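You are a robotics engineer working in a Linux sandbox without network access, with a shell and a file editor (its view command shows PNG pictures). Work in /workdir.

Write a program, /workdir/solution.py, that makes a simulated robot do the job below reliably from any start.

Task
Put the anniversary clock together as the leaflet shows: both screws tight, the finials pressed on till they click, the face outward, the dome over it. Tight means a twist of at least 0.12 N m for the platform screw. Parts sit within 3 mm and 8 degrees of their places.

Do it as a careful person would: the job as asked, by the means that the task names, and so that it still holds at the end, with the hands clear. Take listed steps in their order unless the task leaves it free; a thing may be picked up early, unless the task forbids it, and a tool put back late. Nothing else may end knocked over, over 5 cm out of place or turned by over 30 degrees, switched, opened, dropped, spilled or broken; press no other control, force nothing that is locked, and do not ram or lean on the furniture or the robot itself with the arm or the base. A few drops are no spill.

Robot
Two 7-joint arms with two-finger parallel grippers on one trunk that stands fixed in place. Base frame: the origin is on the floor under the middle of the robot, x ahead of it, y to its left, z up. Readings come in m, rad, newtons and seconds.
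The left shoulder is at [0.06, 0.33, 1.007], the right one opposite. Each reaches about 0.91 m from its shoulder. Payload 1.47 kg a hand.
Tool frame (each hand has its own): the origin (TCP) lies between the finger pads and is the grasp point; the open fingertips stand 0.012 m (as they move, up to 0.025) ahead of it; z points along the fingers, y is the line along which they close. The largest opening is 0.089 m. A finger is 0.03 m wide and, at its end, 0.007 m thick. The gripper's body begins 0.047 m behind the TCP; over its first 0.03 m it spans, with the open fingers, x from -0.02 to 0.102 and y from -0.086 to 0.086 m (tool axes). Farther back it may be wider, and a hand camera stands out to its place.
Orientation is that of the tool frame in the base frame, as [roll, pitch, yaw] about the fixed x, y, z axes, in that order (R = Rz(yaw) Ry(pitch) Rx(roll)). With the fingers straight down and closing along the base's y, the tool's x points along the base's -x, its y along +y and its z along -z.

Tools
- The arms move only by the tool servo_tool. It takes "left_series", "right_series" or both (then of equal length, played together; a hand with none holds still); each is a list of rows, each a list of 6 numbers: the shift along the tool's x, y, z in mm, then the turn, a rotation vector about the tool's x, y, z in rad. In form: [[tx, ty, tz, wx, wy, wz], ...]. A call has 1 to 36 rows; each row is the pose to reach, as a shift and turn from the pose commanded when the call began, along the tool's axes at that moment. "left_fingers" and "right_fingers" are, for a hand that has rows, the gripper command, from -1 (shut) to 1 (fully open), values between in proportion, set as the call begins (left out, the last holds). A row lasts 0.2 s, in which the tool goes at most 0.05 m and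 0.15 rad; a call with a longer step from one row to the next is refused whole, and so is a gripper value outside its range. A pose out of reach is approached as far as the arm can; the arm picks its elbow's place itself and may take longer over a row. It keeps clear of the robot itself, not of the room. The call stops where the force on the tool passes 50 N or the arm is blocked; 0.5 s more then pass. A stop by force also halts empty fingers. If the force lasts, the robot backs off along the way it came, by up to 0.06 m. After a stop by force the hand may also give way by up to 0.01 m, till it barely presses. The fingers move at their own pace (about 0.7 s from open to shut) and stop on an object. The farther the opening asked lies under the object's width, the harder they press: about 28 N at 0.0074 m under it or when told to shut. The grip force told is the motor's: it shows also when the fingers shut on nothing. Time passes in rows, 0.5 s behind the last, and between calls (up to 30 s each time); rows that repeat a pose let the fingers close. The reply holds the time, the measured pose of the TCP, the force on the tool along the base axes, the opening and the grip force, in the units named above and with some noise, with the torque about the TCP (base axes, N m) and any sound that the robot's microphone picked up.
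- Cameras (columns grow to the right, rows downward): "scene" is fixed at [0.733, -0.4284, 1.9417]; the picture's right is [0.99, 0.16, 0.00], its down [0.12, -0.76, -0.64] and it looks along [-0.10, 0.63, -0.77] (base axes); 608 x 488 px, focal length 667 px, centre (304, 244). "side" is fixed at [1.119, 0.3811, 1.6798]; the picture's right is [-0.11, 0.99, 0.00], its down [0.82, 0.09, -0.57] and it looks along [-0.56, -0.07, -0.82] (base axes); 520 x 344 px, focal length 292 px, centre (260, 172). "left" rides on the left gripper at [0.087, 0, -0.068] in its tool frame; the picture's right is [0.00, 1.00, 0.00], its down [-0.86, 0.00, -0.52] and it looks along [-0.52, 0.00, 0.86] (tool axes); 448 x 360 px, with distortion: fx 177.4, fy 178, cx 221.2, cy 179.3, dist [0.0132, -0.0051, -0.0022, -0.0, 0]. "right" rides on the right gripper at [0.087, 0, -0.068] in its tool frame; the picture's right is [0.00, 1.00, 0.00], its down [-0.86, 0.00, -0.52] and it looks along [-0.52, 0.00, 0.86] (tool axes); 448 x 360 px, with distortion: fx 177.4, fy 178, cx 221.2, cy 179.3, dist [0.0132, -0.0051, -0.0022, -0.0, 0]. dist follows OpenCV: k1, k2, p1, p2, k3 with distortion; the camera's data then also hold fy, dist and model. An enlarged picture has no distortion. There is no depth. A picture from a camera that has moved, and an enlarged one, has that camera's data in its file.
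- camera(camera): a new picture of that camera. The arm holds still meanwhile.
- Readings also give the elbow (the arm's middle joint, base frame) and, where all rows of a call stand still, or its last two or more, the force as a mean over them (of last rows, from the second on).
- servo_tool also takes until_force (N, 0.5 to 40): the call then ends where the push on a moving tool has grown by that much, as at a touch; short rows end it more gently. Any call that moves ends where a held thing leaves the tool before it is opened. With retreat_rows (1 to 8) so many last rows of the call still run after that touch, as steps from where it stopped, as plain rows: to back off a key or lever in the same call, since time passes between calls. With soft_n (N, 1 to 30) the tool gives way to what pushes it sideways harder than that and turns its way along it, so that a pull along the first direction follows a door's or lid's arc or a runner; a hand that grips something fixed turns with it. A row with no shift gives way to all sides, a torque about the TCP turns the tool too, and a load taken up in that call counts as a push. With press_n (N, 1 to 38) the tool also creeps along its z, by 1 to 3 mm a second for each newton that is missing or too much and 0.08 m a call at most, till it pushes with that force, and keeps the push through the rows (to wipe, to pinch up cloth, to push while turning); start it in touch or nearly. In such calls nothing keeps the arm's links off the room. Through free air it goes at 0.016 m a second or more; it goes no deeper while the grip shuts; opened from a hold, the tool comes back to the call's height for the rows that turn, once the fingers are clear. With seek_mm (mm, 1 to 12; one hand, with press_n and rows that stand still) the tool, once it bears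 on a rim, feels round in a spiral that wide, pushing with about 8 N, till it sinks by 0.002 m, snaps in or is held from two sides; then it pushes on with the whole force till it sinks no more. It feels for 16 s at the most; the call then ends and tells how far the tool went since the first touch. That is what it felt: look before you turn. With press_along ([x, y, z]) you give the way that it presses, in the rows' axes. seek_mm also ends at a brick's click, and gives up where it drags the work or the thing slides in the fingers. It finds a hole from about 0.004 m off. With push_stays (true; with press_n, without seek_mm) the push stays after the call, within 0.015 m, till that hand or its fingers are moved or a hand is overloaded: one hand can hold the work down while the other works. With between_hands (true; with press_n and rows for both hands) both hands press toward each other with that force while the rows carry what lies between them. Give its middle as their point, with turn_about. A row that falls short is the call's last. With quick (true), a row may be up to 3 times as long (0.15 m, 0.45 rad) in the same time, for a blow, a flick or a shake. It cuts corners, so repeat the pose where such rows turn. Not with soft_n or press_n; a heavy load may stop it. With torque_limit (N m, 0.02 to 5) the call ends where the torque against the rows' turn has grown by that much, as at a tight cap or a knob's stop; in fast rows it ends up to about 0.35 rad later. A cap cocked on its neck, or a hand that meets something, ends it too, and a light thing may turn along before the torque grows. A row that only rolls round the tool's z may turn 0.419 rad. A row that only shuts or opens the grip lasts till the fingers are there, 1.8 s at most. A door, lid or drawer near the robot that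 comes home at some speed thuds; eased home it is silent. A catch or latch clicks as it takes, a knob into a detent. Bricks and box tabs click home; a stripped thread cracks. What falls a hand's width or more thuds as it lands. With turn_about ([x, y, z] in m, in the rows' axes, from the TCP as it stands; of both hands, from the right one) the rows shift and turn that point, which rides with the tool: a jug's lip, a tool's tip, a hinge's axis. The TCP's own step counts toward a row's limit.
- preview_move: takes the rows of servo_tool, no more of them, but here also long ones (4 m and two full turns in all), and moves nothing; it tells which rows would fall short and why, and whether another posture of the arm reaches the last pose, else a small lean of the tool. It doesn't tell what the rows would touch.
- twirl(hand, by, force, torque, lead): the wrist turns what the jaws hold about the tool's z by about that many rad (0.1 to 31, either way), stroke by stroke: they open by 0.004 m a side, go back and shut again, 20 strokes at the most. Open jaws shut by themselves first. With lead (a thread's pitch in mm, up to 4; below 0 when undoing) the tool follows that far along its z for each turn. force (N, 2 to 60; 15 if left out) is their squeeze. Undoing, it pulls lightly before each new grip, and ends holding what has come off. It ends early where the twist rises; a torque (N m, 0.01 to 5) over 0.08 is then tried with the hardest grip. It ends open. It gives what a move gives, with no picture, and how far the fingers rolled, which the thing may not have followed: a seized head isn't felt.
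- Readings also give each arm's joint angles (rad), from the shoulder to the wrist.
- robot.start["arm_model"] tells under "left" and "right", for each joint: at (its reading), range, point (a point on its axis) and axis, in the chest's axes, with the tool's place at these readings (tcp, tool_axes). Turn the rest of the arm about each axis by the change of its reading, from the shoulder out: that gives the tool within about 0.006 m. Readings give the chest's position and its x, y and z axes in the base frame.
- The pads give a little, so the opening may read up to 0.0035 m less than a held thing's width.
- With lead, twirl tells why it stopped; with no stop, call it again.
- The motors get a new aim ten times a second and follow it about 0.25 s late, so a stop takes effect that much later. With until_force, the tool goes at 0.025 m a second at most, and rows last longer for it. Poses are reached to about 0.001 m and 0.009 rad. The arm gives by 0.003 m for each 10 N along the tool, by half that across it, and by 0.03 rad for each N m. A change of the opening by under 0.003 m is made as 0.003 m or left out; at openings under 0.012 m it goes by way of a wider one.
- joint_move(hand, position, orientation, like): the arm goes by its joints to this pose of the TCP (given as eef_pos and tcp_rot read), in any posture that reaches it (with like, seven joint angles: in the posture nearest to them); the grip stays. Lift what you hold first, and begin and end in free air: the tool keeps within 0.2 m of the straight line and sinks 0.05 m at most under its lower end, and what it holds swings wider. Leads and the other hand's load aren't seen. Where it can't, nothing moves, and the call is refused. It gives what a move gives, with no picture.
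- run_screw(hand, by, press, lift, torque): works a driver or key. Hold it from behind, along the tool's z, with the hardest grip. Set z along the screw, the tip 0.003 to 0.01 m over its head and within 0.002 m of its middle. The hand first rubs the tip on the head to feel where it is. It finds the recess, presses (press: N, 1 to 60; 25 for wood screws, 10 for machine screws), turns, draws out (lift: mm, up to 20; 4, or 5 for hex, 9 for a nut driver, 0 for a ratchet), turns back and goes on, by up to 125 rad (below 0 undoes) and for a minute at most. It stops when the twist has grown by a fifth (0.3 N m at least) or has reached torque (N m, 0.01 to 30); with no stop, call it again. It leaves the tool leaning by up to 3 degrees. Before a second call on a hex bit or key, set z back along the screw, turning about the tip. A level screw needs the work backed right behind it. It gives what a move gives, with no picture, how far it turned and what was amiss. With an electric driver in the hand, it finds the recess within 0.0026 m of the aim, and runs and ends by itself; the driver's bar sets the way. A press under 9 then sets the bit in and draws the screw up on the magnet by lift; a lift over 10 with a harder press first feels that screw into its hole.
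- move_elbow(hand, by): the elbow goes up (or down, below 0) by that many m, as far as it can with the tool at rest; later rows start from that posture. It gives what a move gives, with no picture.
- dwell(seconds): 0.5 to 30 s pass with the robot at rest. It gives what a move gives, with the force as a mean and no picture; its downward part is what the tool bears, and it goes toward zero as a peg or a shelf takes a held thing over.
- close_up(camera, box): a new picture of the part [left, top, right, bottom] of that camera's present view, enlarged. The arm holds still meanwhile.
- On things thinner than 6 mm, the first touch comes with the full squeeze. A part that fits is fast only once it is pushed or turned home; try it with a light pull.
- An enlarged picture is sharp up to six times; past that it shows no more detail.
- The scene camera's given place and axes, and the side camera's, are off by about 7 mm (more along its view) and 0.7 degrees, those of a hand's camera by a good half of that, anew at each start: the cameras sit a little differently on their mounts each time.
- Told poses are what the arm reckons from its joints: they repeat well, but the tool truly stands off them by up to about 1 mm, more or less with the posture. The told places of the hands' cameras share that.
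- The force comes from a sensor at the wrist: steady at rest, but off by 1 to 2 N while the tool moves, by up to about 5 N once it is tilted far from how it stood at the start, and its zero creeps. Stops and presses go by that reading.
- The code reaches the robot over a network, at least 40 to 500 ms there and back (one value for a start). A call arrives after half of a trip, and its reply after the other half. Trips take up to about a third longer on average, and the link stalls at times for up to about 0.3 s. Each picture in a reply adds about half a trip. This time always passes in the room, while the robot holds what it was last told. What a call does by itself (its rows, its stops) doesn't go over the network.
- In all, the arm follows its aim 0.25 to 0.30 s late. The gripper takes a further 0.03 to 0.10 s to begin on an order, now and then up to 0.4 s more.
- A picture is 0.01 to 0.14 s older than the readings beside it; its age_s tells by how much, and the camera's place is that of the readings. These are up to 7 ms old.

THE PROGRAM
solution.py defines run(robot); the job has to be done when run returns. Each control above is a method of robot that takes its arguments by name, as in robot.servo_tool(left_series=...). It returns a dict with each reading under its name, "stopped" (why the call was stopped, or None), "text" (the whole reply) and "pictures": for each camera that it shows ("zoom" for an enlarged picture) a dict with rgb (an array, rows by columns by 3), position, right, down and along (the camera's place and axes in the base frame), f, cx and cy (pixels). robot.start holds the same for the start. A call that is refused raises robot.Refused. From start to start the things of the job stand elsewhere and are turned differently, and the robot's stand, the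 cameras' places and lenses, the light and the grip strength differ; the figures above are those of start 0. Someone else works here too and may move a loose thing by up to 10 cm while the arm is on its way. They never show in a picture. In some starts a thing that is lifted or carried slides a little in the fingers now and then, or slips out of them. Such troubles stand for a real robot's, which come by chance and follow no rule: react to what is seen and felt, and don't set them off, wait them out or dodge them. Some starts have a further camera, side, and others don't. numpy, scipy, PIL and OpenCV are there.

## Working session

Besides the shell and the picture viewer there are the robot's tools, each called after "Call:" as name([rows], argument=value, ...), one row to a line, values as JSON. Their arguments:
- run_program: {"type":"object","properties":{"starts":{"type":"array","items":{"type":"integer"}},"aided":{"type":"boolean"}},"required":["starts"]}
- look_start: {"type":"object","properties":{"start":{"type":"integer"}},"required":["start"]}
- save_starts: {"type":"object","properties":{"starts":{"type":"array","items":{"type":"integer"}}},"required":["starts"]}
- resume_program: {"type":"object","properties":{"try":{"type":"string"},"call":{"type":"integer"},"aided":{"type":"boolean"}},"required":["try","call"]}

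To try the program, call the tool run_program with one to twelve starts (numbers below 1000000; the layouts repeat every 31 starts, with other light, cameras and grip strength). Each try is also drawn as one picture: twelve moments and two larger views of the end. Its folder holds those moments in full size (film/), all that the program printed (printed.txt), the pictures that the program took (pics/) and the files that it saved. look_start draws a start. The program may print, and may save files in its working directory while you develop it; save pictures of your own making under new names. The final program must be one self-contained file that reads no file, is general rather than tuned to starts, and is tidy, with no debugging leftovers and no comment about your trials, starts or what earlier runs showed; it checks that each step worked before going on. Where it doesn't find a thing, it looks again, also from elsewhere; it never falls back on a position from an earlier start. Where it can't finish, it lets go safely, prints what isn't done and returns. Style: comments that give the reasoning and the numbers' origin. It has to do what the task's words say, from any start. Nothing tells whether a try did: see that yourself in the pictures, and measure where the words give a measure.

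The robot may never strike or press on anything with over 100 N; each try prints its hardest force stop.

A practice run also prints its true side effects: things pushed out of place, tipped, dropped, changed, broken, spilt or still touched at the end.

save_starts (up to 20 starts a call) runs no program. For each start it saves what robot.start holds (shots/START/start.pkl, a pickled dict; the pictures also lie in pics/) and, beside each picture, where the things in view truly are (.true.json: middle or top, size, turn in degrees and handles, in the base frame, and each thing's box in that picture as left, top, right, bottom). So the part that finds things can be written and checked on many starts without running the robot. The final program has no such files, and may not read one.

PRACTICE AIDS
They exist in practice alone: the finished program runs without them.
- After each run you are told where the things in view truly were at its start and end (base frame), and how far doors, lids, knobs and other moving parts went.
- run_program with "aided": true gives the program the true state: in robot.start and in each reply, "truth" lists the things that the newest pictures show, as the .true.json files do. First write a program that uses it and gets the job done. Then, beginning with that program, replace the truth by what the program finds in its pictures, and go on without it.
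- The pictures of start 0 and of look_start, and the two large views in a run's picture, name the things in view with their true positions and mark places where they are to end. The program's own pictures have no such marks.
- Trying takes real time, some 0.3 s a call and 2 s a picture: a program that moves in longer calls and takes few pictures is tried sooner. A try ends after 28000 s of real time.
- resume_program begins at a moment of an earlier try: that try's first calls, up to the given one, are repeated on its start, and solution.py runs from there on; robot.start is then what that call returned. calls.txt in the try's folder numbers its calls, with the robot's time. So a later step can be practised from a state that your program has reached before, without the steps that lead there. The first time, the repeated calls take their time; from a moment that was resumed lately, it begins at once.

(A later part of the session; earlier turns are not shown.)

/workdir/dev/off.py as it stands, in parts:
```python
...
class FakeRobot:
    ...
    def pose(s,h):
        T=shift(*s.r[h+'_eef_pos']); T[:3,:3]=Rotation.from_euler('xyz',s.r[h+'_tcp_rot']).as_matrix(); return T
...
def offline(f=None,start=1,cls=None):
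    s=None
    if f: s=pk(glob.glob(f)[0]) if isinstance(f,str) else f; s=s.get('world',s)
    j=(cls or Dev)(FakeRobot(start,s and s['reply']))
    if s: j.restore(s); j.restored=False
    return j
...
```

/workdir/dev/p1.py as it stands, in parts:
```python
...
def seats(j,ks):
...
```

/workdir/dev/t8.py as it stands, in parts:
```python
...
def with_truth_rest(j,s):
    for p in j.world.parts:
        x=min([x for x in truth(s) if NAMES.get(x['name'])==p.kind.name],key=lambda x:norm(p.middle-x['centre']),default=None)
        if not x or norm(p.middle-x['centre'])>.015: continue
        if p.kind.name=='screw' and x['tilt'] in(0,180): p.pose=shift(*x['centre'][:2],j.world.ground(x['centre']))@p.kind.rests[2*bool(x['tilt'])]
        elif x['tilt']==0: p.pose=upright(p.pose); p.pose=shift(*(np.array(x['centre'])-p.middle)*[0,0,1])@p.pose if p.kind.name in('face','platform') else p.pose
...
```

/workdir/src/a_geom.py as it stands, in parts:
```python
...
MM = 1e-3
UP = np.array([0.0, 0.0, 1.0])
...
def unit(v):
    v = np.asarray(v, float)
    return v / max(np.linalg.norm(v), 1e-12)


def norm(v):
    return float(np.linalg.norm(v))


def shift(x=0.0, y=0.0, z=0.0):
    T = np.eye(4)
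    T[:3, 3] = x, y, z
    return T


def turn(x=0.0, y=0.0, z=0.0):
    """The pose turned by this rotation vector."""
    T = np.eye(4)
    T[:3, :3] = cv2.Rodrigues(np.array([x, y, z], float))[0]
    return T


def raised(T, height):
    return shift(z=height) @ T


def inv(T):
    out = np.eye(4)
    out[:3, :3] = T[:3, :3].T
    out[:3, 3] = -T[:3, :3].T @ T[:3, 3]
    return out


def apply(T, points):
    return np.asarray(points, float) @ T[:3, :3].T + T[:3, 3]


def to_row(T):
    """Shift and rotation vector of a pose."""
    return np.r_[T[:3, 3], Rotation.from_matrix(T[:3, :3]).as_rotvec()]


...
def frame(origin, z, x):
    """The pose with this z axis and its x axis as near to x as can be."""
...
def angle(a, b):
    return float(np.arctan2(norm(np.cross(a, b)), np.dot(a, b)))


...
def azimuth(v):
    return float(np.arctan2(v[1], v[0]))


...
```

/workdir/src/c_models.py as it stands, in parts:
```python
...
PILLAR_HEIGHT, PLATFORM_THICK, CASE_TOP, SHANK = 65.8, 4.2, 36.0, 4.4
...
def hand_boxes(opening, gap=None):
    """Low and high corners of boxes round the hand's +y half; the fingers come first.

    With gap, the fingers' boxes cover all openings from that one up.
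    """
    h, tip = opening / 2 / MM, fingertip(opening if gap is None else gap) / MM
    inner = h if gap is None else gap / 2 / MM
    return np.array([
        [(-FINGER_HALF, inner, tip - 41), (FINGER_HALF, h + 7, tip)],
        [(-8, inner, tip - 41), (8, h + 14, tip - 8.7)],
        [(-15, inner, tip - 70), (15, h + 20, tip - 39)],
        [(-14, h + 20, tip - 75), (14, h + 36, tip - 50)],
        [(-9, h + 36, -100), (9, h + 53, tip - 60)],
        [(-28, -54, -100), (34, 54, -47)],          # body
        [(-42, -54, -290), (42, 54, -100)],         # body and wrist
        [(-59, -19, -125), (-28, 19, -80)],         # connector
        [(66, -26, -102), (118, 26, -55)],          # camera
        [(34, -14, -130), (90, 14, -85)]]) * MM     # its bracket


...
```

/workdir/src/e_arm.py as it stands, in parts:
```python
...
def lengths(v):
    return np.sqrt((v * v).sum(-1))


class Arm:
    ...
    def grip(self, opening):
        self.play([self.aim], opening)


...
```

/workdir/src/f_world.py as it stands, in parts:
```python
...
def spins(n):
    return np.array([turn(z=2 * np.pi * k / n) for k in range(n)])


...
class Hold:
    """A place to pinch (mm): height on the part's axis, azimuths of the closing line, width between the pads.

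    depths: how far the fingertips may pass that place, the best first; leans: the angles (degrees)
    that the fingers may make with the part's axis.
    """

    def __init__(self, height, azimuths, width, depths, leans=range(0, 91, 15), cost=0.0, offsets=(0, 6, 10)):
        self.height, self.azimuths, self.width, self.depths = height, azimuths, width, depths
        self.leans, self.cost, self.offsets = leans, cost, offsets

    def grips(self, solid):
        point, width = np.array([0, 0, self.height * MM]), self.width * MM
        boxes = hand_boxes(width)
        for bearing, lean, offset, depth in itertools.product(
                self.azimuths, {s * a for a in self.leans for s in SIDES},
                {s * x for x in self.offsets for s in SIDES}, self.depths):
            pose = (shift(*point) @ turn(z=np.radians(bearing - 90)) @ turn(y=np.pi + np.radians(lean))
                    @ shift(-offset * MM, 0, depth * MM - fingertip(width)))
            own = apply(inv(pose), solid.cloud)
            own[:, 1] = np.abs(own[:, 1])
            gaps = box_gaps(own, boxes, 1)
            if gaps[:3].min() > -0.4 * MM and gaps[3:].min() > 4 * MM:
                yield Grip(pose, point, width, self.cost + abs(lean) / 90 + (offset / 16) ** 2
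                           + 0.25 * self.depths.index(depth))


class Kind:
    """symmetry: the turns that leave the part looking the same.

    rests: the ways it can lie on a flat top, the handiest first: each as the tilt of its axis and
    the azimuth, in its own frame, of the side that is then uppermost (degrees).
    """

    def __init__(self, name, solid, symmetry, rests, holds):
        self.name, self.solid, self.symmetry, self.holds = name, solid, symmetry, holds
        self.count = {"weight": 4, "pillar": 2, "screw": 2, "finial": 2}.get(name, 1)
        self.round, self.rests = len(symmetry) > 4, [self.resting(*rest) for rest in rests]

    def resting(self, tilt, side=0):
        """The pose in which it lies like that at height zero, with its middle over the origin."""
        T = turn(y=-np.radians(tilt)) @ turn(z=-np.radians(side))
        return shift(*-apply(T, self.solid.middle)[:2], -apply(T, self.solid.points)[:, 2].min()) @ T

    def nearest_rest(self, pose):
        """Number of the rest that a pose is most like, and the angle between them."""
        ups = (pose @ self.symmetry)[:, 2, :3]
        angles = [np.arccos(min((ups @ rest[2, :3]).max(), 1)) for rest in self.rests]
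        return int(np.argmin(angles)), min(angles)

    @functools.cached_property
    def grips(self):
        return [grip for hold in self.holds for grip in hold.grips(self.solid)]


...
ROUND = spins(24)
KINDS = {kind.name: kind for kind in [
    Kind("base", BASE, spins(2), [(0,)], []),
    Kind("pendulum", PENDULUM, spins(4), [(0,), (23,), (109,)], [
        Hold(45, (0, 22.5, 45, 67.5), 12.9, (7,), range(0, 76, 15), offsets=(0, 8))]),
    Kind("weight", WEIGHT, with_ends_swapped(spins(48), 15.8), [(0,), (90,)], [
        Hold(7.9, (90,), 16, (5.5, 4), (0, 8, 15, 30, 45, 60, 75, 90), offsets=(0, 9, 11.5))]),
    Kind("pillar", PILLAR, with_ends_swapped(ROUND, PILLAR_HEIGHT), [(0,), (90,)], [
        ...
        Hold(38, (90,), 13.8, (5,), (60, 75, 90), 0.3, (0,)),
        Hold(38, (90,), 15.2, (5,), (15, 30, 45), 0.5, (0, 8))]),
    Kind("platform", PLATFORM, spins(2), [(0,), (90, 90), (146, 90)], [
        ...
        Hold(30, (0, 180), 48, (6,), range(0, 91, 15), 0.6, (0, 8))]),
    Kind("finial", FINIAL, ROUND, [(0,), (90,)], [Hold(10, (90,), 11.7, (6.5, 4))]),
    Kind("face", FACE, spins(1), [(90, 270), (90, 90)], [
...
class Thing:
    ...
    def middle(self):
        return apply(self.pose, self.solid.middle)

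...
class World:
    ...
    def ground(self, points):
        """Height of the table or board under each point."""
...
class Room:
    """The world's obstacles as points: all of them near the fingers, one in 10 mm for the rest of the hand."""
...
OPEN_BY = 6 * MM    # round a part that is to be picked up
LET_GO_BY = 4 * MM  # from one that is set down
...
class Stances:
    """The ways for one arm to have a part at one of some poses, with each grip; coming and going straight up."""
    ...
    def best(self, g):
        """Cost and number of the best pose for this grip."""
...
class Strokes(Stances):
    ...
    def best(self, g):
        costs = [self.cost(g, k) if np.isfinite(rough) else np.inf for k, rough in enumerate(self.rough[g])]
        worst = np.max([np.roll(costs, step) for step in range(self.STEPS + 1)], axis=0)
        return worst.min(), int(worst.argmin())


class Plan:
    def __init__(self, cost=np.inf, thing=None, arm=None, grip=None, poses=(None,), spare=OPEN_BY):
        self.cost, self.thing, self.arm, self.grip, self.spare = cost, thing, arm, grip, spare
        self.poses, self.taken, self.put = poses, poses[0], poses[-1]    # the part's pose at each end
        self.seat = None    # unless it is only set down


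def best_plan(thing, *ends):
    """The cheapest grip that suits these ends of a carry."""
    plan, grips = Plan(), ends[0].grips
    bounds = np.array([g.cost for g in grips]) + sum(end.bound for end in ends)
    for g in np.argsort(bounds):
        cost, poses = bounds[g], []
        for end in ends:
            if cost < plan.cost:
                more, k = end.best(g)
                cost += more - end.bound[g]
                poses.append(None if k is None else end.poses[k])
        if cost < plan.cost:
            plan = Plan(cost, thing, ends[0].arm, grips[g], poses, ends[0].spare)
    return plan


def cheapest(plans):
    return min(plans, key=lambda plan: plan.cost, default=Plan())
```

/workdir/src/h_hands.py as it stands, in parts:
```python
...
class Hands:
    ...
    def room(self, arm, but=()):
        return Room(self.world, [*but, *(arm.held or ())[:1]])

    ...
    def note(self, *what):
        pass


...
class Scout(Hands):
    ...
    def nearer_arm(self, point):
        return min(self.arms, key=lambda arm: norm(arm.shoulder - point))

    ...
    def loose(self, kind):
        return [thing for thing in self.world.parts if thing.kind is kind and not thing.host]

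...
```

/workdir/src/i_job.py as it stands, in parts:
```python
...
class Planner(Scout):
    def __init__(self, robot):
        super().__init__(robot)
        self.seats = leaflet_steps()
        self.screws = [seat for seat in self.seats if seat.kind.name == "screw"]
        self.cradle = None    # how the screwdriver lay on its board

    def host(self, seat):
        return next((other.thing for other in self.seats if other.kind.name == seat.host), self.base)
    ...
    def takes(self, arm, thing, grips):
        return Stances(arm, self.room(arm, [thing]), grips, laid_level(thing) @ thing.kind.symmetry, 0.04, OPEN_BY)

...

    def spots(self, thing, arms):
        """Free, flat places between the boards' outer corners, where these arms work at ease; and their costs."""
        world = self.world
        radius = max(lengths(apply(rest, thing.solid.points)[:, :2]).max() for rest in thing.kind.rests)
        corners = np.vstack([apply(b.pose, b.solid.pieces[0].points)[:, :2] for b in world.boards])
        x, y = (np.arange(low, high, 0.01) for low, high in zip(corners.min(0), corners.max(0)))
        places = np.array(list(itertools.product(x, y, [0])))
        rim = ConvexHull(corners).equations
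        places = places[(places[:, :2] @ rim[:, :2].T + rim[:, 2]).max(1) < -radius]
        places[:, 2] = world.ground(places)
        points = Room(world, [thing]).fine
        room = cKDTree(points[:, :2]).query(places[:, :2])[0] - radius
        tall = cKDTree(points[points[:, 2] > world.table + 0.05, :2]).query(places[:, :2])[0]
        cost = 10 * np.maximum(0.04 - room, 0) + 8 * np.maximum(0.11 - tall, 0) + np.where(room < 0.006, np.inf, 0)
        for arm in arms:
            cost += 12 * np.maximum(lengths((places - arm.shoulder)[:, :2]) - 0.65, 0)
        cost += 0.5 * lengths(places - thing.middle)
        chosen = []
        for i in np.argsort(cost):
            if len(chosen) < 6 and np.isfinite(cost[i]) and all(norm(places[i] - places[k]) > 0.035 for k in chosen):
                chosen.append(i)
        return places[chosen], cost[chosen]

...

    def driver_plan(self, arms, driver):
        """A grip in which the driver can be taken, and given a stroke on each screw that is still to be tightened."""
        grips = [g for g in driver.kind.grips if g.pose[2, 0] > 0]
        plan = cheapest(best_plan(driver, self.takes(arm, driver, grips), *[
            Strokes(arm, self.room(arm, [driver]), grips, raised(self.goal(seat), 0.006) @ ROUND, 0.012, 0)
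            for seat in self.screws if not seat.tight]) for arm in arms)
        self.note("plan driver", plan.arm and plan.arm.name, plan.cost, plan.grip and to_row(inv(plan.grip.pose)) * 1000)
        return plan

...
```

View /workdir/start0/pics/000_scene.png

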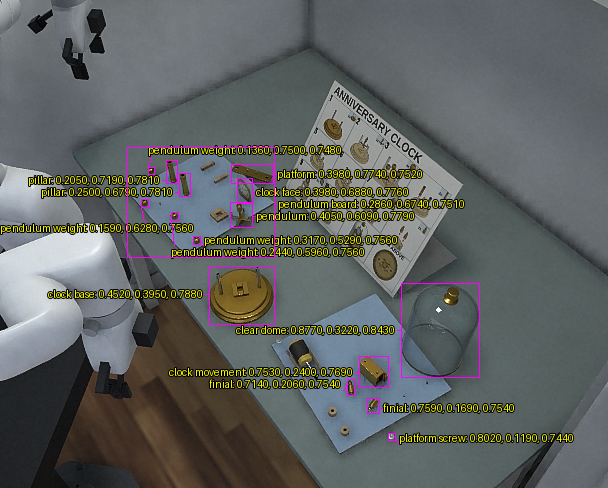

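```bash
cd /workdir && cat > /tmp/d1.py <<'E'
exec(open('/workdir/dev/t8.py').read().split("if __name__")[0])
s=int(sys.argv[1]); name=sys.argv[2]; tl=int(sys.argv[3])
j=offline('/workdir/dev/states/%d.pkl'%s,s,P); with_truth_rest(j,s)
K=KINDS[name]; tilt=lambda T:np.degrees(angle(T[:3,2],UP))
for th in j.loose(K):
    if abs(tilt(th.pose)-tl)>10: continue
    print(th.middle*1000,tilt(th.pose),np.degrees(azimuth(th.pose[:3,2])))
    arm=j.nearer_arm(th.middle); tk=j.takes(arm,th,K.grips)
    places,costs=j.spots(th,{arm}); print(places*1000,costs)
    rests=[K.rests[0]] if name!='screw' else [raised(K.resting(t),h*MM) for t in(64,70,76) for h in(14,20,26,32)]
    poses=np.array([shift(*p)@y@r for p in places for r in rests for y in ROUND])
    pt=Stances(arm,j.room(arm,[th]),K.grips,poses,.03,LET_GO_BY)
    for g,G in enumerate(K.grips):
        c,k=tk.best(g); c2,k2=pt.best(g)
        if np.isfinite(tk.bound[g]): print('w%.1f lean %.0f'%(G.width*1000,np.degrees(angle(G.pose[:3,2],-UP))),(apply(inv(G.pose),G.point)*1000).round(1),'gc %.1f take %.1f/%.1f put %.1f/%.1f'%(G.cost,tk.bound[g],c,pt.bound[g],c2), k2 is not None and round(tilt(poses[k2])))
E
python /tmp/d1.py 2 screw 180; python /tmp/d1.py 9 weight 90
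```

```text
[579.   -91.   744.43] 180.0 180.0
[[ 551.08  -73.14  740.21]
 [ 531.08 -103.14  740.21]
 [ 561.08  -33.14  740.21]
 [ 581.08   -3.14  740.21]
 [ 531.08  -13.14  740.21]
 [ 531.08 -143.14  740.21]] [0.02 0.02 0.03 0.04 0.05 0.06]
w4.7 lean 125 [-12.5   0.   22.4] gc 2.0 take 0.3/0.3 put inf/inf False
w4.7 lean 120 [-12.5   0.   22.4] gc 1.9 take 0.3/0.3 put inf/inf False
w4.7 lean 150 [-12.5   0.   22.4] gc 2.3 take 0.2/0.3 put inf/inf False
w4.7 lean 116 [-12.5   0.   22.4] gc 1.9 take 0.3/0.4 put inf/inf False
w4.7 lean 180 [ 0.   0.  22.4] gc 2.0 take 0.0/0.8 put inf/inf False
w4.7 lean 180 [-12.5   0.   22.4] gc 2.6 take 0.0/0.1 put inf/inf False
w4.7 lean 180 [12.5  0.  22.4] gc 2.6 take 0.0/0.0 put inf/inf False
w4.7 lean 180 [ 0.   0.  22.4] gc 2.0 take 0.0/0.8 put inf/inf False
w4.7 lean 180 [-12.5   0.   22.4] gc 2.6 take 0.0/0.1 put inf/inf False
w4.7 lean 180 [12.5  0.  22.4] gc 2.6 take 0.0/0.0 put inf/inf False
w4.7 lean 150 [12.5  0.  22.4] gc 2.3 take 0.3/0.4 put inf/inf False
w4.7 lean 135 [-12.5   0.   22.4] gc 2.1 take 0.2/0.3 put inf/inf False
[620.94 235.72 747.89] 88.97034149505362 -105.33887609543038
[[560.31 204.66 739.86]
 [560.31 -15.34 739.86]
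 [590.31 -35.34 739.86]
 [590.31 294.66 747.86]
 [600.31 194.66 739.86]
 [620.31 314.66 747.86]] [0.03 0.13 0.14 0.19 0.23 0.26]
w16.0 lean 30 [-11.5   0.   19.5] gc 0.8 take 0.7/inf put inf/inf False
w16.0 lean 30 [-11.5   0.   21. ] gc 1.1 take 0.7/inf put inf/inf False
w16.0 lean 30 [-9.   0.  19.5] gc 0.6 take 0.7/inf put inf/inf False
w16.0 lean 30 [-9.  0. 21.] gc 0.9 take 0.7/inf put 0.3/inf False
w16.0 lean 60 [-11.5   0.   19.5] gc 1.2 take 0.3/0.5 put inf/inf False
w16.0 lean 60 [-11.5   0.   21. ] gc 1.4 take 0.3/0.5 put inf/inf False
w16.0 lean 60 [-9.   0.  19.5] gc 1.0 take 0.3/0.6 put inf/inf False
w16.0 lean 60 [-9.  0. 21.] gc 1.2 take 0.3/0.5 put inf/inf False
w16.0 lean 90 [ 0.   0.  19.5] gc 1.0 take 0.1/inf put inf/inf False
w16.0 lean 90 [ 0.  0. 21.] gc 1.2 take 0.1/inf put inf/inf False
w16.0 lean 90 [ 9.   0.  19.5] gc 1.3 take 0.1/inf put inf/inf False
w16.0 lean 90 [ 9.  0. 21.] gc 1.6 take 0.1/0.4 put inf/inf False
w16.0 lean 90 [11.5  0.  19.5] gc 1.5 take 0.1/inf put inf/inf False
w16.0 lean 90 [11.5  0.  21. ] gc 1.8 take 0.1/0.4 put inf/inf False
w16.0 lean 90 [-11.5   0.   19.5] gc 1.5 take 0.1/inf put inf/inf False
w16.0 lean 90 [-11.5   0.   21. ] gc 1.8 take 0.1/0.5 put inf/inf False
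w16.0 lean 90 [-9.   0.  19.5] gc 1.3 take 0.1/inf put inf/inf False
w16.0 lean 90 [-9.  0. 21.] gc 1.6 take 0.1/0.5 put inf/inf False
w16.0 lean 75 [ 0.  0. 21.] gc 1.1 take 0.2/inf put inf/inf False
w16.0 lean 75 [ 9.   0.  19.5] gc 1.1 take 0.2/1.6 put inf/inf False
w16.0 lean 75 [ 9.  0. 21.] gc 1.4 take 0.2/0.8 put inf/inf False
w16.0 lean 75 [11.5  0.  19.5] gc 1.3 take 0.2/1.6 put inf/inf False
w16.0 lean 75 [11.5  0.  21. ] gc 1.6 take 0.2/0.5 put inf/inf False
w16.0 lean 45 [-11.5   0.   19.5] gc 1.0 take 0.5/0.7 put inf/inf False
w16.0 lean 45 [-11.5   0.   21. ] gc 1.3 take 0.5/0.7 put inf/inf False
w16.0 lean 45 [-9.   0.  19.5] gc 0.8 take 0.5/1.1 put inf/inf False
w16.0 lean 45 [-9.  0. 21.] gc 1.1 take 0.5/0.8 put inf/inf False
w16.0 lean 75 [ 0.  0. 21.] gc 1.1 take 0.2/1.7 put inf/inf False
w16.0 lean 75 [-11.5   0.   19.5] gc 1.3 take 0.2/1.6 put inf/inf False
w16.0 lean 75 [-11.5   0.   21. ] gc 1.6 take 0.2/0.5 put inf/inf False
w16.0 lean 75 [-9.   0.  19.5] gc 1.1 take 0.2/1.6 put inf/inf False
w16.0 lean 75 [-9.  0. 21.] gc 1.4 take 0.2/0.8 put inf/inf False
w16.0 lean 90 [ 0.   0.  19.5] gc 1.0 take 0.1/inf put inf/inf False
w16.0 lean 90 [ 0.  0. 21.] gc 1.2 take 0.1/inf put inf/inf False
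w16.0 lean 90 [ 9.   0.  19.5] gc 1.3 take 0.1/inf put inf/inf False
w16.0 lean 90 [ 9.  0. 21.] gc 1.6 take 0.1/0.4 put inf/inf False
w16.0 lean 90 [11.5  0.  19.5] gc 1.5 take 0.1/inf put inf/inf False
w16.0 lean 90 [11.5  0.  21. ] gc 1.8 take 0.1/0.4 put inf/inf False
w16.0 lean 90 [-11.5   0.   19.5] gc 1.5 take 0.1/inf put inf/inf False
w16.0 lean 90 [-11.5   0.   21. ] gc 1.8 take 0.1/0.5 put inf/inf False
w16.0 lean 90 [-9.   0.  19.5] gc 1.3 take 0.1/inf put inf/inf False
w16.0 lean 90 [-9.  0. 21.] gc 1.6 take 0.1/0.5 put inf/inf False
w16.0 lean 60 [ 9.   0.  19.5] gc 1.0 take 0.3/0.6 put inf/inf False
w16.0 lean 60 [ 9.  0. 21.] gc 1.2 take 0.3/0.4 put inf/inf False
w16.0 lean 60 [11.5  0.  19.5] gc 1.2 take 0.3/0.4 put inf/inf False
w16.0 lean 60 [11.5  0.  21. ] gc 1.4 take 0.3/0.4 put inf/inf False
[540.69 292.98 748.64] 90.03227505855831 171.03772217922025
[[560.31 204.66 739.86]
 [560.31 -15.34 739.86]
 [590.31 -35.34 739.86]
 [590.31 294.66 747.86]
 [620.31 314.66 747.86]
 [590.31 184.66 739.86]] [0.05 0.15 0.17 0.18 0.26 0.29]
w16.0 lean 30 [-11.5   0.   19.5] gc 0.8 take 0.7/1.5 put inf/inf False
w16.0 lean 30 [-11.5   0.   21. ] gc 1.1 take 0.7/1.0 put inf/inf False
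w16.0 lean 30 [-9.   0.  19.5] gc 0.6 take 0.7/1.7 put inf/inf False
w16.0 lean 30 [-9.  0. 21.] gc 0.9 take 0.7/1.0 put 0.3/inf False
w16.0 lean 60 [-11.5   0.   19.5] gc 1.2 take 0.2/inf put inf/inf False
w16.0 lean 60 [-11.5   0.   21. ] gc 1.4 take 0.2/1.5 put inf/inf False
w16.0 lean 60 [-9.   0.  19.5] gc 1.0 take 0.2/inf put inf/inf False
w16.0 lean 60 [-9.  0. 21.] gc 1.2 take 0.2/1.7 put inf/inf False
w16.0 lean 90 [ 0.   0.  19.5] gc 1.0 take 0.0/inf put inf/inf False
w16.0 lean 90 [ 0.  0. 21.] gc 1.2 take 0.0/inf put inf/inf False
w16.0 lean 90 [ 9.   0.  19.5] gc 1.3 take 0.0/1.3 put inf/inf False
w16.0 lean 90 [ 9.  0. 21.] gc 1.6 take 0.0/1.2 put inf/inf False
w16.0 lean 90 [11.5  0.  19.5] gc 1.5 take 0.0/0.2 put inf/inf False
w16.0 lean 90 [11.5  0.  21. ] gc 1.8 take 0.0/0.2 put inf/inf False
w16.0 lean 90 [-11.5   0.   19.5] gc 1.5 take 0.0/inf put inf/inf False
w16.0 lean 90 [-11.5   0.   21. ] gc 1.8 take 0.0/inf put inf/inf False
w16.0 lean 90 [-9.   0.  19.5] gc 1.3 take 0.0/inf put inf/inf False
w16.0 lean 90 [-9.  0. 21.] gc 1.6 take 0.0/inf put inf/inf False
w16.0 lean 75 [ 0.  0. 21.] gc 1.1 take 0.3/inf put inf/inf False
w16.0 lean 75 [ 9.   0.  19.5] gc 1.1 take 0.3/1.7 put inf/inf False
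w16.0 lean 75 [ 9.  0. 21.] gc 1.4 take 0.3/1.6 put inf/inf False
w16.0 lean 75 [11.5  0.  19.5] gc 1.3 take 0.3/0.5 put inf/inf False
w16.0 lean 75 [11.5  0.  21. ] gc 1.6 take 0.3/0.5 put inf/inf False
w16.0 lean 45 [-11.5   0.   19.5] gc 1.0 take 0.4/1.5 put inf/inf False
w16.0 lean 45 [-11.5   0.   21. ] gc 1.3 take 0.4/0.8 put inf/inf False
w16.0 lean 45 [-9.   0.  19.5] gc 0.8 take 0.4/inf put inf/inf False
w16.0 lean 45 [-9.  0. 21.] gc 1.1 take 0.4/1.1 put inf/inf False
w16.0 lean 75 [ 0.  0. 21.] gc 1.1 take 0.1/inf put inf/inf False
w16.0 lean 75 [-11.5   0.   19.5] gc 1.3 take 0.1/inf put inf/inf False
w16.0 lean 75 [-11.5   0.   21. ] gc 1.6 take 0.1/inf put inf/inf False
w16.0 lean 75 [-9.   0.  19.5] gc 1.1 take 0.1/inf put inf/inf False
w16.0 lean 75 [-9.  0. 21.] gc 1.4 take 0.1/inf put inf/inf False
w16.0 lean 90 [ 0.   0.  19.5] gc 1.0 take 0.0/inf put inf/inf False
w16.0 lean 90 [ 0.  0. 21.] gc 1.2 take 0.0/inf put inf/inf False
w16.0 lean 90 [ 9.   0.  19.5] gc 1.3 take 0.0/1.3 put inf/inf False
w16.0 lean 90 [ 9.  0. 21.] gc 1.6 take 0.0/1.2 put inf/inf False
w16.0 lean 90 [11.5  0.  19.5] gc 1.5 take 0.0/0.2 put inf/inf False
w16.0 lean 90 [11.5  0.  21. ] gc 1.8 take 0.0/0.2 put inf/inf False
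w16.0 lean 90 [-11.5   0.   19.5] gc 1.5 take 0.0/inf put inf/inf False
w16.0 lean 90 [-11.5   0.   21. ] gc 1.8 take 0.0/inf put inf/inf False
w16.0 lean 90 [-9.   0.  19.5] gc 1.3 take 0.0/inf put inf/inf False
w16.0 lean 90 [-9.  0. 21.] gc 1.6 take 0.0/inf put inf/inf False
w16.0 lean 60 [ 9.   0.  19.5] gc 1.0 take 0.7/inf put inf/inf False
w16.0 lean 60 [ 9.  0. 21.] gc 1.2 take 0.7/inf put inf/inf False
w16.0 lean 60 [11.5  0.  19.5] gc 1.2 take 0.7/2.2 put inf/inf False
w16.0 lean 60 [11.5  0.  21. ] gc 1.4 take 0.7/1.4 put inf/inf False
```

```bash
cd /workdir && cat src/g_find.py
```

```text
# ---------------------------------------------------------------- finding things on the table

class Chart:
    """A level square as a picture: its columns run along the base's x, its rows along y."""

    def __init__(self, centre, half, step):
        self.step, self.z, self.n = step, centre[2], 2 * int(half / step) + 1
        self.corner = np.array(centre[:2]) - step * (self.n // 2)

    def place(self, pixels):
        pixels = np.asarray(pixels, float)
        return np.concatenate([self.corner + self.step * pixels, np.full((*pixels.shape[:-1], 1), self.z)], -1)

    def places(self):
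        return self.place(np.stack(np.meshgrid(np.arange(self.n), np.arange(self.n)), -1))

    def about(self, point, half):
        """The rows and columns round a point."""
        column, row = np.clip((point[:2] - self.corner) / self.step, 0, self.n - 1)
        return tuple(slice(max(int(c - half / self.step), 0), int(c + half / self.step) + 1) for c in (row, column))

    def lay(self, view, image):
        """An image of that view, as if all that it shows were painted on the square; zero where it shows nothing."""
        return cv2.remap(image, view.project(self.places).astype(np.float32), None, cv2.INTER_LINEAR)

    def cast(self, view, points):
        """Where points come to lie in such an image."""
        eye = view.pose[:3, 3]
        on_square = eye + (points - eye) * ((self.z - eye[2]) / np.minimum(points[:, 2:] - eye[2], -0.02))
        return (on_square[:, :2] - self.corner) / self.step


def paint(image, pixels, value, margin=0):
    ring = cv2.convexHull((np.clip(pixels, -3e4, 3e4) * 16).astype(np.int32))
    cv2.fillConvexPoly(image, ring, value, cv2.LINE_8, 4)
    if margin:
        cv2.polylines(image, [ring], True, value, max(int(2 * margin), 1), cv2.LINE_8, 4)


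def grown(mask, by):
    size = 2 * int(round(by)) + 1
    return cv2.dilate(mask.astype(np.uint8), cv2.getStructuringElement(cv2.MORPH_ELLIPSE, (size, size))) > 0


def blueness(view):
    """From 0 to 1. Blue exceeds red by 0.14 of their sum on the boards, and by 0.02 at most on table and walls."""
    r, _, b = cv2.split(view.smooth)
    ratio = (b - r) / (b + r + 16)
    return np.clip((ratio - np.percentile(ratio, 70) - 0.03) / 0.05, 0, 1)


def find_boards(views, height):
    """Poses of the left and the right board, to about 10 mm; None unless both show."""
    chart = Chart([0.5, 0, height], 1.0, 5 * MM)
    blue = np.max([chart.lay(view, blueness(view)) for view in views], axis=0)
    small = Chart([0, 0, 0], 0.23, chart.step)
    yaws, scores = np.radians(np.arange(0, 90, 2)), []
    for yaw in yaws:
        out = (np.abs(apply(turn(z=-yaw), small.places))[..., :2].max(-1) - 0.1325).astype(np.float32)
        inside, rim = out < 0, (out > 0) & (out < 0.03)
        scores.append(cv2.filter2D(blue, -1, np.float32(inside / inside.sum() - rim / rim.sum())))
    score, found = np.max(scores, axis=0), []
    for _ in range(2):
        row, column = np.unravel_index(score.argmax(), score.shape)
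        if score[row, column] < 0.35:
            return None
        found.append((chart.place([column, row]), yaws[np.array(scores)[:, row, column].argmax()], score[row, column]))
        score[lengths(chart.places - found[-1][0]) < 0.27] = 0
    left, right = sorted(found, key=lambda board: -azimuth(board[0]))
    return [max((shift(*place) @ turn(z=yaw) @ quarter for quarter in spins(4)), key=lambda T: T[:3, 0] @ (right[0] - left[0]))
            for place, yaw, _ in (left, right)]


def match_kernel(image, chart, half, shape, yaws):
    """The best score and pose of a level pattern; shape gives its weights from x and y in its own frame."""
    places, best = Chart([0, 0, 0], half, chart.step).places, (-np.inf, None)
    for yaw in yaws:
        x, y, _ = np.moveaxis(apply(turn(z=-yaw), places), -1, 0)
        within, without = shape(x, y)
        scores = cv2.filter2D(image, -1, np.float32(within / within.sum() - without / without.sum()),
                              borderType=cv2.BORDER_CONSTANT)
        if scores.max() > best[0]:
            best = scores.max(), shift(*chart.place(np.unravel_index(scores.argmax(), scores.shape)[::-1])) @ turn(z=yaw)
    return best


def rough_poses(kind, steps=1):
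    """The ways in which a part may be met with, so many times 15 degrees apart."""
    rests = list(kind.rests) + {
        "face": [np.eye(4)],    # in its holder
        "platform": [raised(kind.rests[0], 0.0095), kind.resting(10), kind.resting(20, 90)]}.get(kind.name, [])
    return [yaw @ rest for rest in rests for yaw in ROUND[:1 if kind.round and abs(rest[2, 2]) > 0.999 else None:steps]]


class Search:
    """Views laid onto one chart of the table, in which parts are told by their silhouettes.

    What stands out from the ground is its redness, (r - g) / (r + g). Counted from the green table's,
    it is -0.02 on the boards, 0.035 on steel and paper and over 0.07 on brass and wood.
    """

    def __init__(self, world, views, centre, half, step):
        self.world, self.chart = world, Chart([*centre[:2], world.table + 4 * MM], half, step)
        self.views, self.red, self.open = views, [], []
        for view in views:
            # The hand fills the picture from 9 degrees under the camera's axis down.
            shown = view.rgb.any(2) & (np.arange(view.size[1])[:, None] < view.centre[1] + 0.16 * view.f)
            steep = lengths(self.chart.places - view.pose[:3, 3]) < 1.7 * (view.pose[2, 3] - self.chart.z)
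            red = self.chart.lay(view, view.tones[..., 2]) - view.eye.table_red
            # The table's own tint drifts by up to 0.02 with the angle of view.
            cells = cv2.resize(red, None, fx=step / 0.009, fy=step / 0.009, interpolation=cv2.INTER_AREA)
            self.red.append(red - cv2.resize(np.clip(ndimage.percentile_filter(cells, 30, 9), -0.003, 0.02), red.shape))
            self.open.append(np.float32((self.chart.lay(view, np.float32(shown)) > 0.99) & steep))

    def keep_to(self, top, leaflet=None):
        """Heed only what lies within this outline of the table's top, and not under the leaflet's easel."""
        mask = np.zeros_like(self.open[0])
        paint(mask, (top - self.chart.corner) / self.chart.step, 1)
        if leaflet:
            easel = apply(leaflet.pose, [(s * x, y, 0) for s in SIDES for x, y in ((0.21, 0), (0.28, 0.03), (0.4, 0.4))])
            paint(mask, (easel[:, :2] - self.chart.corner) / self.chart.step, 0)
        self.open = [weights * mask for weights in self.open]

    def explain(self, thing, margin=2 * MM):
        """From now on, pass over the pixels that a known thing accounts for."""
        for view, red, weights in zip(self.views, self.red, self.open):
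            for glass in thing.solid.clear:    # it tints what lies behind it
                tint = np.zeros_like(red)
                paint(tint, self.chart.cast(view, apply(thing.pose, glass.points)), 0.011)
                red += tint
            left = np.ones_like(weights)
            for piece in thing.solid.pieces:
                ground = piece.stuff == BLUE
                paint(left, self.chart.cast(view, apply(thing.pose, piece.points)), int(ground),
                      0 if ground else margin / self.chart.step)
            weights *= left

    def clues(self, k, steel, window=np.s_[:]):
        """+1 where view k shows that stuff, -1 where it shows bare ground, 0 where it can't tell."""
        scale = ([0.008, 0.028, 0.06, 0.09], [-1, 1, 1, -0.5]) if steel else ([0.008, 0.03, 0.07], [-1, 0.7, 1])
        return np.float32(np.interp(self.red[k][window], *scale) * self.open[k][window])

    def mean_red(self):
        return np.float32(sum(np.clip(red, -0.03, 0.06) * weights for red, weights in zip(self.red, self.open))
                          / np.maximum(sum(self.open), 1))

    # ------------------------------------------------------------ the large things

    def table_top(self):
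        """Round the largest patch that is neither reddish, as floor and walls are, nor dark in any view."""
        other = sum(self.open) == 0
        for view, red, weights in zip(self.views, self.red, self.open):
            light = self.chart.lay(view, view.smooth[..., 1])
            other |= (weights > 0) & ((red > 0.015) | (light < 0.55 * np.median(light[weights > 0])))
        labels, _ = ndimage.label(~grown(other, 0.01 / self.chart.step))
        largest = grown(labels == np.bincount(labels[labels > 0]).argmax(), 0.008 / self.chart.step)
        return self.chart.place(cv2.convexHull(cv2.findNonZero(np.uint8(largest)))[:, 0])[:, :2]

    def leaflet(self):
        """By its lower edge: paper behind it, and bare table before it and beyond its ends."""
        def shape(x, y):
            sheet = (np.abs(x) < 0.21) & (y > 0) & (y < 0.025)
            return sheet, (np.abs(x) < 0.25) & (np.abs(y) < 0.025) & ~sheet

        facing = azimuth(self.world.centre[:3, 0])
        score, pose = match_kernel(self.mean_red(), self.chart, 0.26, shape, facing + np.radians(np.arange(-30, 31, 1.5)))
        prior = belief([0.02, 0.01, 0.002, 0.03, 0.002, 0.05])
        return score > 0.02 and Thing(LEAFLET, fit(LEAFLET, raised(pose, -4 * MM), self.views, prior, (), 0.015, spacing=10)[0])

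    def dome(self):
        """By the brass ring at its foot; the glass hardly shows."""
        def shape(x, y):
            off = np.abs(np.hypot(x, y) - 0.063)
            return off < 0.002, (off > 0.005) & (off < 0.009)

        score, pose = match_kernel(self.mean_red(), self.chart, 0.075, shape, [0])
        pose[2, 3] = self.world.ground(apply(pose, DOME.points)).max()
        pose, share = fit(DOME, pose, self.views_of(pose[:3, 3], 0.06), reach=0.01, rounds=6)
        return score > 0.008 and share > 0.3 and part("dome", pose)

    # ------------------------------------------------------------ the parts

    def agreement(self, places):
        """From -1 to 1: how much the views agree that something not yet explained is at these places."""
        total, count = 0, 0
        for view, red, weights in zip(self.views, self.red, self.open):
            at = np.float32(self.chart.cast(view, places.reshape(-1, 3)).reshape(*places.shape[:-1], 2))
            red, weights = (cv2.remap(image, at, None, cv2.INTER_LINEAR) for image in (red, weights))
            total, count = total + np.clip((red - 0.018) / 0.01, -1, 1) * weights, count + weights
        return np.float32(total / np.maximum(count, 1.4))

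    def sites(self):
        """Where the views agree on something low over the ground, the bulkiest first."""
        step, sites = self.chart.step, []
        for height in (4 * MM, 22 * MM):
            places = self.chart.places.copy()
            places[..., 2] = self.world.ground(places) + height
            filled = np.float32(cv2.GaussianBlur(self.agreement(places), (0, 0), 1.5 * MM / step) > 0.5)
            bulk = cv2.GaussianBlur(filled, (0, 0), 6 * MM / step) * filled
            peaks = (bulk == ndimage.maximum_filter(bulk, int(0.014 / step))) & (bulk > 0.06)
            sites += list(places[peaks][np.argsort(-bulk[peaks])])
        return sites

    def views_of(self, point, radius):
        """The nearest three views in which something round a point is still open to question."""
        window = self.chart.about(point, radius)
        views = [view for view, weights in zip(self.views, self.open) if weights[window].mean() > 0.15]
        return sorted(views, key=lambda view: norm(view.pose[:3, 3] - point))[:3]

    def match(self, solid, poses, reach):
        """The best of these poses, each shifted by up to reach: by what area the views favour it, and the pose."""
        chart, r, best = self.chart, int(reach / self.chart.step), (0.0, None)
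        middle = apply(poses[0], solid.middle)
        shown = [self.views.index(view) for view in self.views_of(middle, solid.radius)]
        window = chart.about(middle, 2.5 * solid.radius + reach + 0.01)
        corner = np.array([window[1].start, window[0].start])
        clues = {k: self.clues(k, solid is SCREW, window) for k in shown}
        pieces = [piece for piece in solid.pieces if piece.stuff != HOLE]
        points, cuts = np.vstack([piece.points for piece in pieces]), np.cumsum([len(piece.points) for piece in pieces])
        for T in poses:
            gain = np.zeros((2 * r + 1,) * 2)
            for k in shown:
                pixels = chart.cast(self.views[k], apply(T, points)) - corner
                low, high = np.floor(pixels.min(0)).astype(int), np.ceil(pixels.max(0)).astype(int) + 1
                if (low >= r).all() and (high + r <= clues[k].shape[::-1]).all():
                    mask = np.zeros((high - low)[::-1], np.float32)
                    for ring in np.split(pixels - low, cuts[:-1]):
                        paint(mask, ring, 1)
                    gain += cv2.matchTemplate(clues[k][low[1] - r:high[1] + r, low[0] - r:high[0] + r], mask, cv2.TM_CCORR)
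            gain *= chart.step ** 2 / max(len(shown), 1)
            if gain.max() > best[0]:
                row, column = np.unravel_index(gain.argmax(), gain.shape)
                best = gain.max(), shift((column - r) * chart.step, (row - r) * chart.step) @ T
        return best

    def identify(self, site, kinds):
        """The part that accounts best for what shows at a site, if its edges bear it out."""
        foot, rivals = shift(*site[:2], self.world.ground(site)), []
        for kind in kinds:
            solid = kind.solid
            _, T = self.match(solid, [foot @ pose for pose in rough_poses(kind)], 0.6 * solid.radius + 4 * MM)
            if T is not None:
                about = shift(*apply(T, solid.middle))
                # Near a board's edge it may stand at either height.
                grounds = np.unique(self.world.ground((about @ spins(8) @ shift(x=0.008))[:, :3, 3]))
                rivals.append((*self.match(solid, [raised(about @ turn(z=a) @ inv(about) @ T, ground - foot[2, 3])
                                                   for a in (0, -0.09, 0.09) for ground in grounds], 7 * MM), kind))
        best = 0.0, None
        for gain, T, kind in sorted(rivals, key=lambda rival: -rival[0]):
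            if gain > max(best[0], 15 * MM ** 2):
                middle, small = apply(T, kind.solid.middle), kind.solid.radius < 0.02
                prior = belief([0.004, 0.004, 0.0006] + [0.03 if small else 0.3] * 2 + [0.3], inv(T) @ shift(*middle))
                T, share = fit(kind.solid, T, self.views_of(middle, kind.solid.radius), prior,
                               self.world.near(middle, kind.solid.radius + 0.06), 5 * MM, spacing=3)
                if share > 0.35 and gain * share ** 2 > best[0]:
                    best = gain * share ** 2, part(kind.name, T, share)
        return best[1]

    def parts(self, kinds):
        """Find one part after another; the caller explains each before it asks for the next."""
        for site in self.sites():
            for _ in range(3):
                near = site + Chart([0, 0, 0], 2 * MM, MM).places
                thing = self.agreement(near).mean() > 0.3 and self.identify(site, kinds)
                if not thing:
                    break
                yield thing
```

```bash
cd /workdir && python - <<'E'
import re
def sub(f,a,b):
    s=open(f).read(); assert s.count(a)==1,(f,a,s.count(a)); open(f,'w').write(s.replace(a,b))
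f='src/f_world.py'
sub(f,'''    that the fingers may make with the part's axis.
    """

    def __init__(self, height, azimuths, width, depths, leans=range(0, 91, 15), cost=0.0, offsets=(0, 6, 10)):
        self.height, self.azimuths, self.width, self.depths = height, azimuths, width, depths
        self.leans, self.cost, self.offsets = leans, cost, offsets
''','''    that the fingers may make with the part's axis; offsets: how far the place may lie off the pads' middle.
    """

    axes = np.eye(4)

    def __init__(self, height, azimuths, width, depths, leans=range(0, 91, 15), cost=0.0, offsets=(0, 6, 10)):
        self.height, self.azimuths, self.width, self.depths = height, azimuths, width, depths
        self.leans, self.cost, self.offsets = leans, cost, offsets
''')
sub(f,'''            pose = (shift(*point) @ turn(z=np.radians(bearing - 90)) @ turn(y=np.pi + np.radians(lean))
''','''            pose = (shift(*point) @ self.axes @ turn(z=np.radians(bearing - 90)) @ turn(y=np.pi + np.radians(lean))
''')
sub(f,'''

class Kind:
''','''

class EndHold(Hold):
    """By both ends: the only hold on a round part that lies crosswise so far away that the hand must lean out to it."""

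    axes = frame([0, 0, 0], [1, 0, 0], [0, 1, 0])

    def __init__(self, length):
        super().__init__(length / 2, (90,), length, (4.5,), (0,), 1.5, (0, 8, 11.5))


class Kind:
''')
sub(f,'''(0, 8, 15, 30, 45, 60, 75, 90), offsets=(0, 9, 11.5))]),''','''(0, 8, 15, 30, 45, 60, 75, 90), offsets=(0, 9, 11.5)), EndHold(15.8)]),''')
sub(f,'''(15, 30, 45), 0.5, (0, 8))]),''','''(15, 30, 45), 0.5, (0, 8)), EndHold(PILLAR_HEIGHT)]),''')
sub(f,'''[(0,), (90,)], [Hold(10, (90,), 11.7, (6.5, 4))]),''','''[(0,), (90,)], [
        Hold(10, (90,), 11.7, (6.5, 4), range(0, 151, 15), offsets=(0, 7, 11.5)), EndHold(31)]),''')
sub('src/c_models.py','''        [(66, -26, -102), (118, 26, -55)],          # camera
''','''        [(66, -26, -78), (105, 26, -55)],           # camera
        [(66, -26, -102), (118, 26, -72)],
''')
f='src/i_job.py'
s=open(f).read()
a=s.index('    def spots(self'); b=s.index('    def driver_plan')
s=s[:a]+'''    def spots(self, thing, arms, away_from):
        """Free, flat places on the table where these arms work at ease, and their costs."""
        world = self.world
        radius = max(lengths(apply(rest, thing.solid.points)[:, :2]).max() for rest in thing.kind.rests)
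        # Clear of the walls, and no nearer to the table's edge than the boards are: a round part may roll.
        grid = np.array(list(itertools.product(np.arange(radius - 0.6, 0.6 - radius, 0.01),
                                               np.arange(radius - 0.13, 0.25, 0.01), [0])))
        places, rim = apply(world.centre, grid), ConvexHull(world.top).equations
        places[:, 2] = world.ground(places)
        points = Room(world, [thing]).fine
        room = cKDTree(points[:, :2]).query(places[:, :2])[0] - radius
        tall = cKDTree(points[points[:, 2] > world.table + 0.05, :2]).query(places[:, :2])[0] - radius
        cost = (10 * np.maximum(0.04 - room, 0) + 8 * np.maximum(0.11 - tall, 0) + 5 * np.maximum(-0.06 - grid[:, 1], 0)
                + 0.5 * lengths(places - thing.middle))
        cost[(room < 0.006) | ((places[:, :2] @ rim[:, :2].T + rim[:, 2]).max(1) > -radius - 0.02)] = np.inf
        for arm in arms:
            cost += 12 * np.maximum(lengths((places - arm.shoulder)[:, :2]) - 0.62 - 2 * radius, 0)
        for other in away_from:    # and off the side from which a hand comes to it
            near = other.middle + np.outer([0, 0.06, 0.12], unit(self.nearer_arm(other.middle).shoulder - other.middle))
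            cost += 15 * np.maximum(0.06 + 2 * radius - lengths((places[:, None] - near)[..., :2]).min(1), 0)
        chosen = []
        for i in np.argsort(cost):
            if len(chosen) < 6 and np.isfinite(cost[i]) and all(norm(places[i] - places[k]) > 0.035 for k in chosen):
                chosen.append(i)
        return places[chosen], cost[chosen]

    @staticmethod
    def handier_rests(thing):
        """The ways to set a part down that are no worse than its present one, and their costs."""
        kind, now = thing.kind, thing.kind.nearest_rest(thing.pose)
        rests = [(rest, 2.5 * k) for k, rest in enumerate(kind.rests[:now + 1])]
        # The fingers are 31 mm wide, so a small part that is turned far over hangs clear of the table and is let go there.
        if kind.name == "weight" and now:
            rests += [(raised(kind.rests[0], height * MM), height / 8) for height in (5, 8)]
        if kind.name == "screw" and now == 2:
            # The hand can't turn it all the way, but at under 80 degrees its weight tips it onto shank and flange.
            rests = rests[2:] + [(raised(kind.resting(tilt), height * MM), tilt / 12 + height / 12 - 5)
                                 for tilt in (64, 70, 76) for height in (14, 20, 26, 32)]
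        return rests

    def staging_plan(self, arm, thing, fitter, away_from=()):
        """Set the part down in a handier rest, or at least at a handier place."""
        kind, rests, options = thing.kind, self.handier_rests(thing), []
        for place, cost in zip(*self.spots(thing, {arm, fitter}, away_from)):
            to_fitter = unit((fitter.shoulder - place) * [1, 1, 0])
            for (rest, more), yaw, flip in itertools.product(rests, ROUND, spins(min(len(kind.symmetry), 2))):
                pose = shift(*place) @ yaw @ rest @ flip
                # A part that leans or lies is easiest to take with its top toward the shoulder.
                askew = norm(pose[:2, 2]) - pose[:3, 2] @ to_fitter
                unchanged = angle(pose[:3, 2], thing.pose[:3, 2]) < 0.4 and norm(place - thing.middle) < 0.07
                options.append((pose, cost + more + 0.6 * askew + 4 * unchanged))
        if not options:
            return Plan()
        poses, costs = map(np.array, zip(*options))
        return best_plan(thing, self.takes(arm, thing, kind.grips),
                         Stances(arm, self.room(arm, [thing]), kind.grips, poses, 0.03, LET_GO_BY, costs))

    def plan(self, arms, things, seats):
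        """The next carry. Of like parts the most awkward goes first, while it still has the choice of seats.

        It goes straight to a seat if that is nearly as easy as the seat allows; else it is set down for a better grip.
        """
        puts = {(arm, seat): self.puts(arm, things, seat) for arm in self.arms for seat in seats}
        ideal, plans = cheapest(best_plan(None, put) for put in puts.values()), []
        for thing in things:
            takes = {arm: self.takes(arm, thing, puts[arm, seats[0]].grips) for arm in arms}
            plan = cheapest(best_plan(thing, takes[arm], puts[arm, seat], seat=seat) for arm in arms for seat in seats)
            if ideal.arm and plan.cost > ideal.cost + 2 + self.detours:
                detour = cheapest(self.staging_plan(arm, thing, ideal.arm) for arm in arms)
                detour.cost += ideal.cost + 1
                plan = detour if detour.cost + self.detours < plan.cost else plan
            plans.append(plan)
        plan = max(plans, key=lambda plan: plan.cost if plan.arm else 0)
        self.note("plan", seats[0].kind.name, ideal.arm and ideal.arm.name, ideal.cost, plan.arm and plan.arm.name, plan.cost,
                  "direct" if plan.seat else "staged", plan.grip and to_row(inv(plan.grip.pose)) * 1000)
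        return plan

    def clearing_plan(self, thing, planning, cost):
        """How to put aside the loose neighbour that hinders most, if without it a plan would be much cheaper."""
        parts, best = self.world.parts, (cost - 3, Plan())
        loose = [other for other in parts if not other.host and other not in (self.base, thing)]
        loose.sort(key=lambda other: norm((other.middle - thing.middle)[:2]) - 1.8 * other.solid.radius)
        for hindering in [[other] for other in loose[:3]] + [loose[:3], loose[2::-1]]:
            if hindering[1:] and best[1].arm:
                break
            self.world.parts = [other for other in parts if other not in hindering]
            freed = planning(self.arms, [thing]).cost
            self.world.parts = parts
            if hindering and freed < best[0]:
                needed = [self.base, thing, thing] + [other for other in loose if other is not hindering[0]]
                aside = cheapest(self.staging_plan(arm, hindering[0], arm, needed) for arm in self.arms)
                best = (freed, aside) if aside.arm else best
        self.note("clearing", thing.kind.name, cost, best[0], best[1].arm and best[1].thing.kind.name, best[1].cost)
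        return best[1]

'''+s[b:]
open(f,'w').write(s)
sub(f,'''        self.cradle = None    # how the screwdriver lay on its board
''','''        self.cradle = None    # how the screwdriver lay on its board
        self.detours = 0      # since a part was last fitted; each makes the next one less welcome
''')
f='src/f_world.py'
sub(f,'''poses=(None,), spare=OPEN_BY):''','''poses=(None,), spare=OPEN_BY, seat=None):''')
sub(f,'''        self.seat = None    # unless it is only set down''','''        self.seat = seat    # None if it is only set down''')
sub(f,'''def best_plan(thing, *ends):''','''def best_plan(thing, *ends, seat=None):''')
sub(f,'''poses, ends[0].spare)''','''poses, ends[0].spare, seat)''')
sub(f,'''        """Number of the rest that a pose is most like, and the angle between them."""
        ups = (pose @ self.symmetry)[:, 2, :3]
        angles = [np.arccos(min((ups @ rest[2, :3]).max(), 1)) for rest in self.rests]
        return int(np.argmin(angles)), min(angles)
''','''        """Number of the rest that a pose is most like."""
        ups = (pose @ self.symmetry)[:, 2, :3]
        return int(np.argmax([(ups @ rest[2, :3]).max() for rest in self.rests]))
''')
E
grep -n nearest_rest src/*.py dev/*.py
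```

```text
src/f_world.py:70:    def nearest_rest(self, pose):
src/i_job.py:85:        kind, now = thing.kind, thing.kind.nearest_rest(thing.pose)
```

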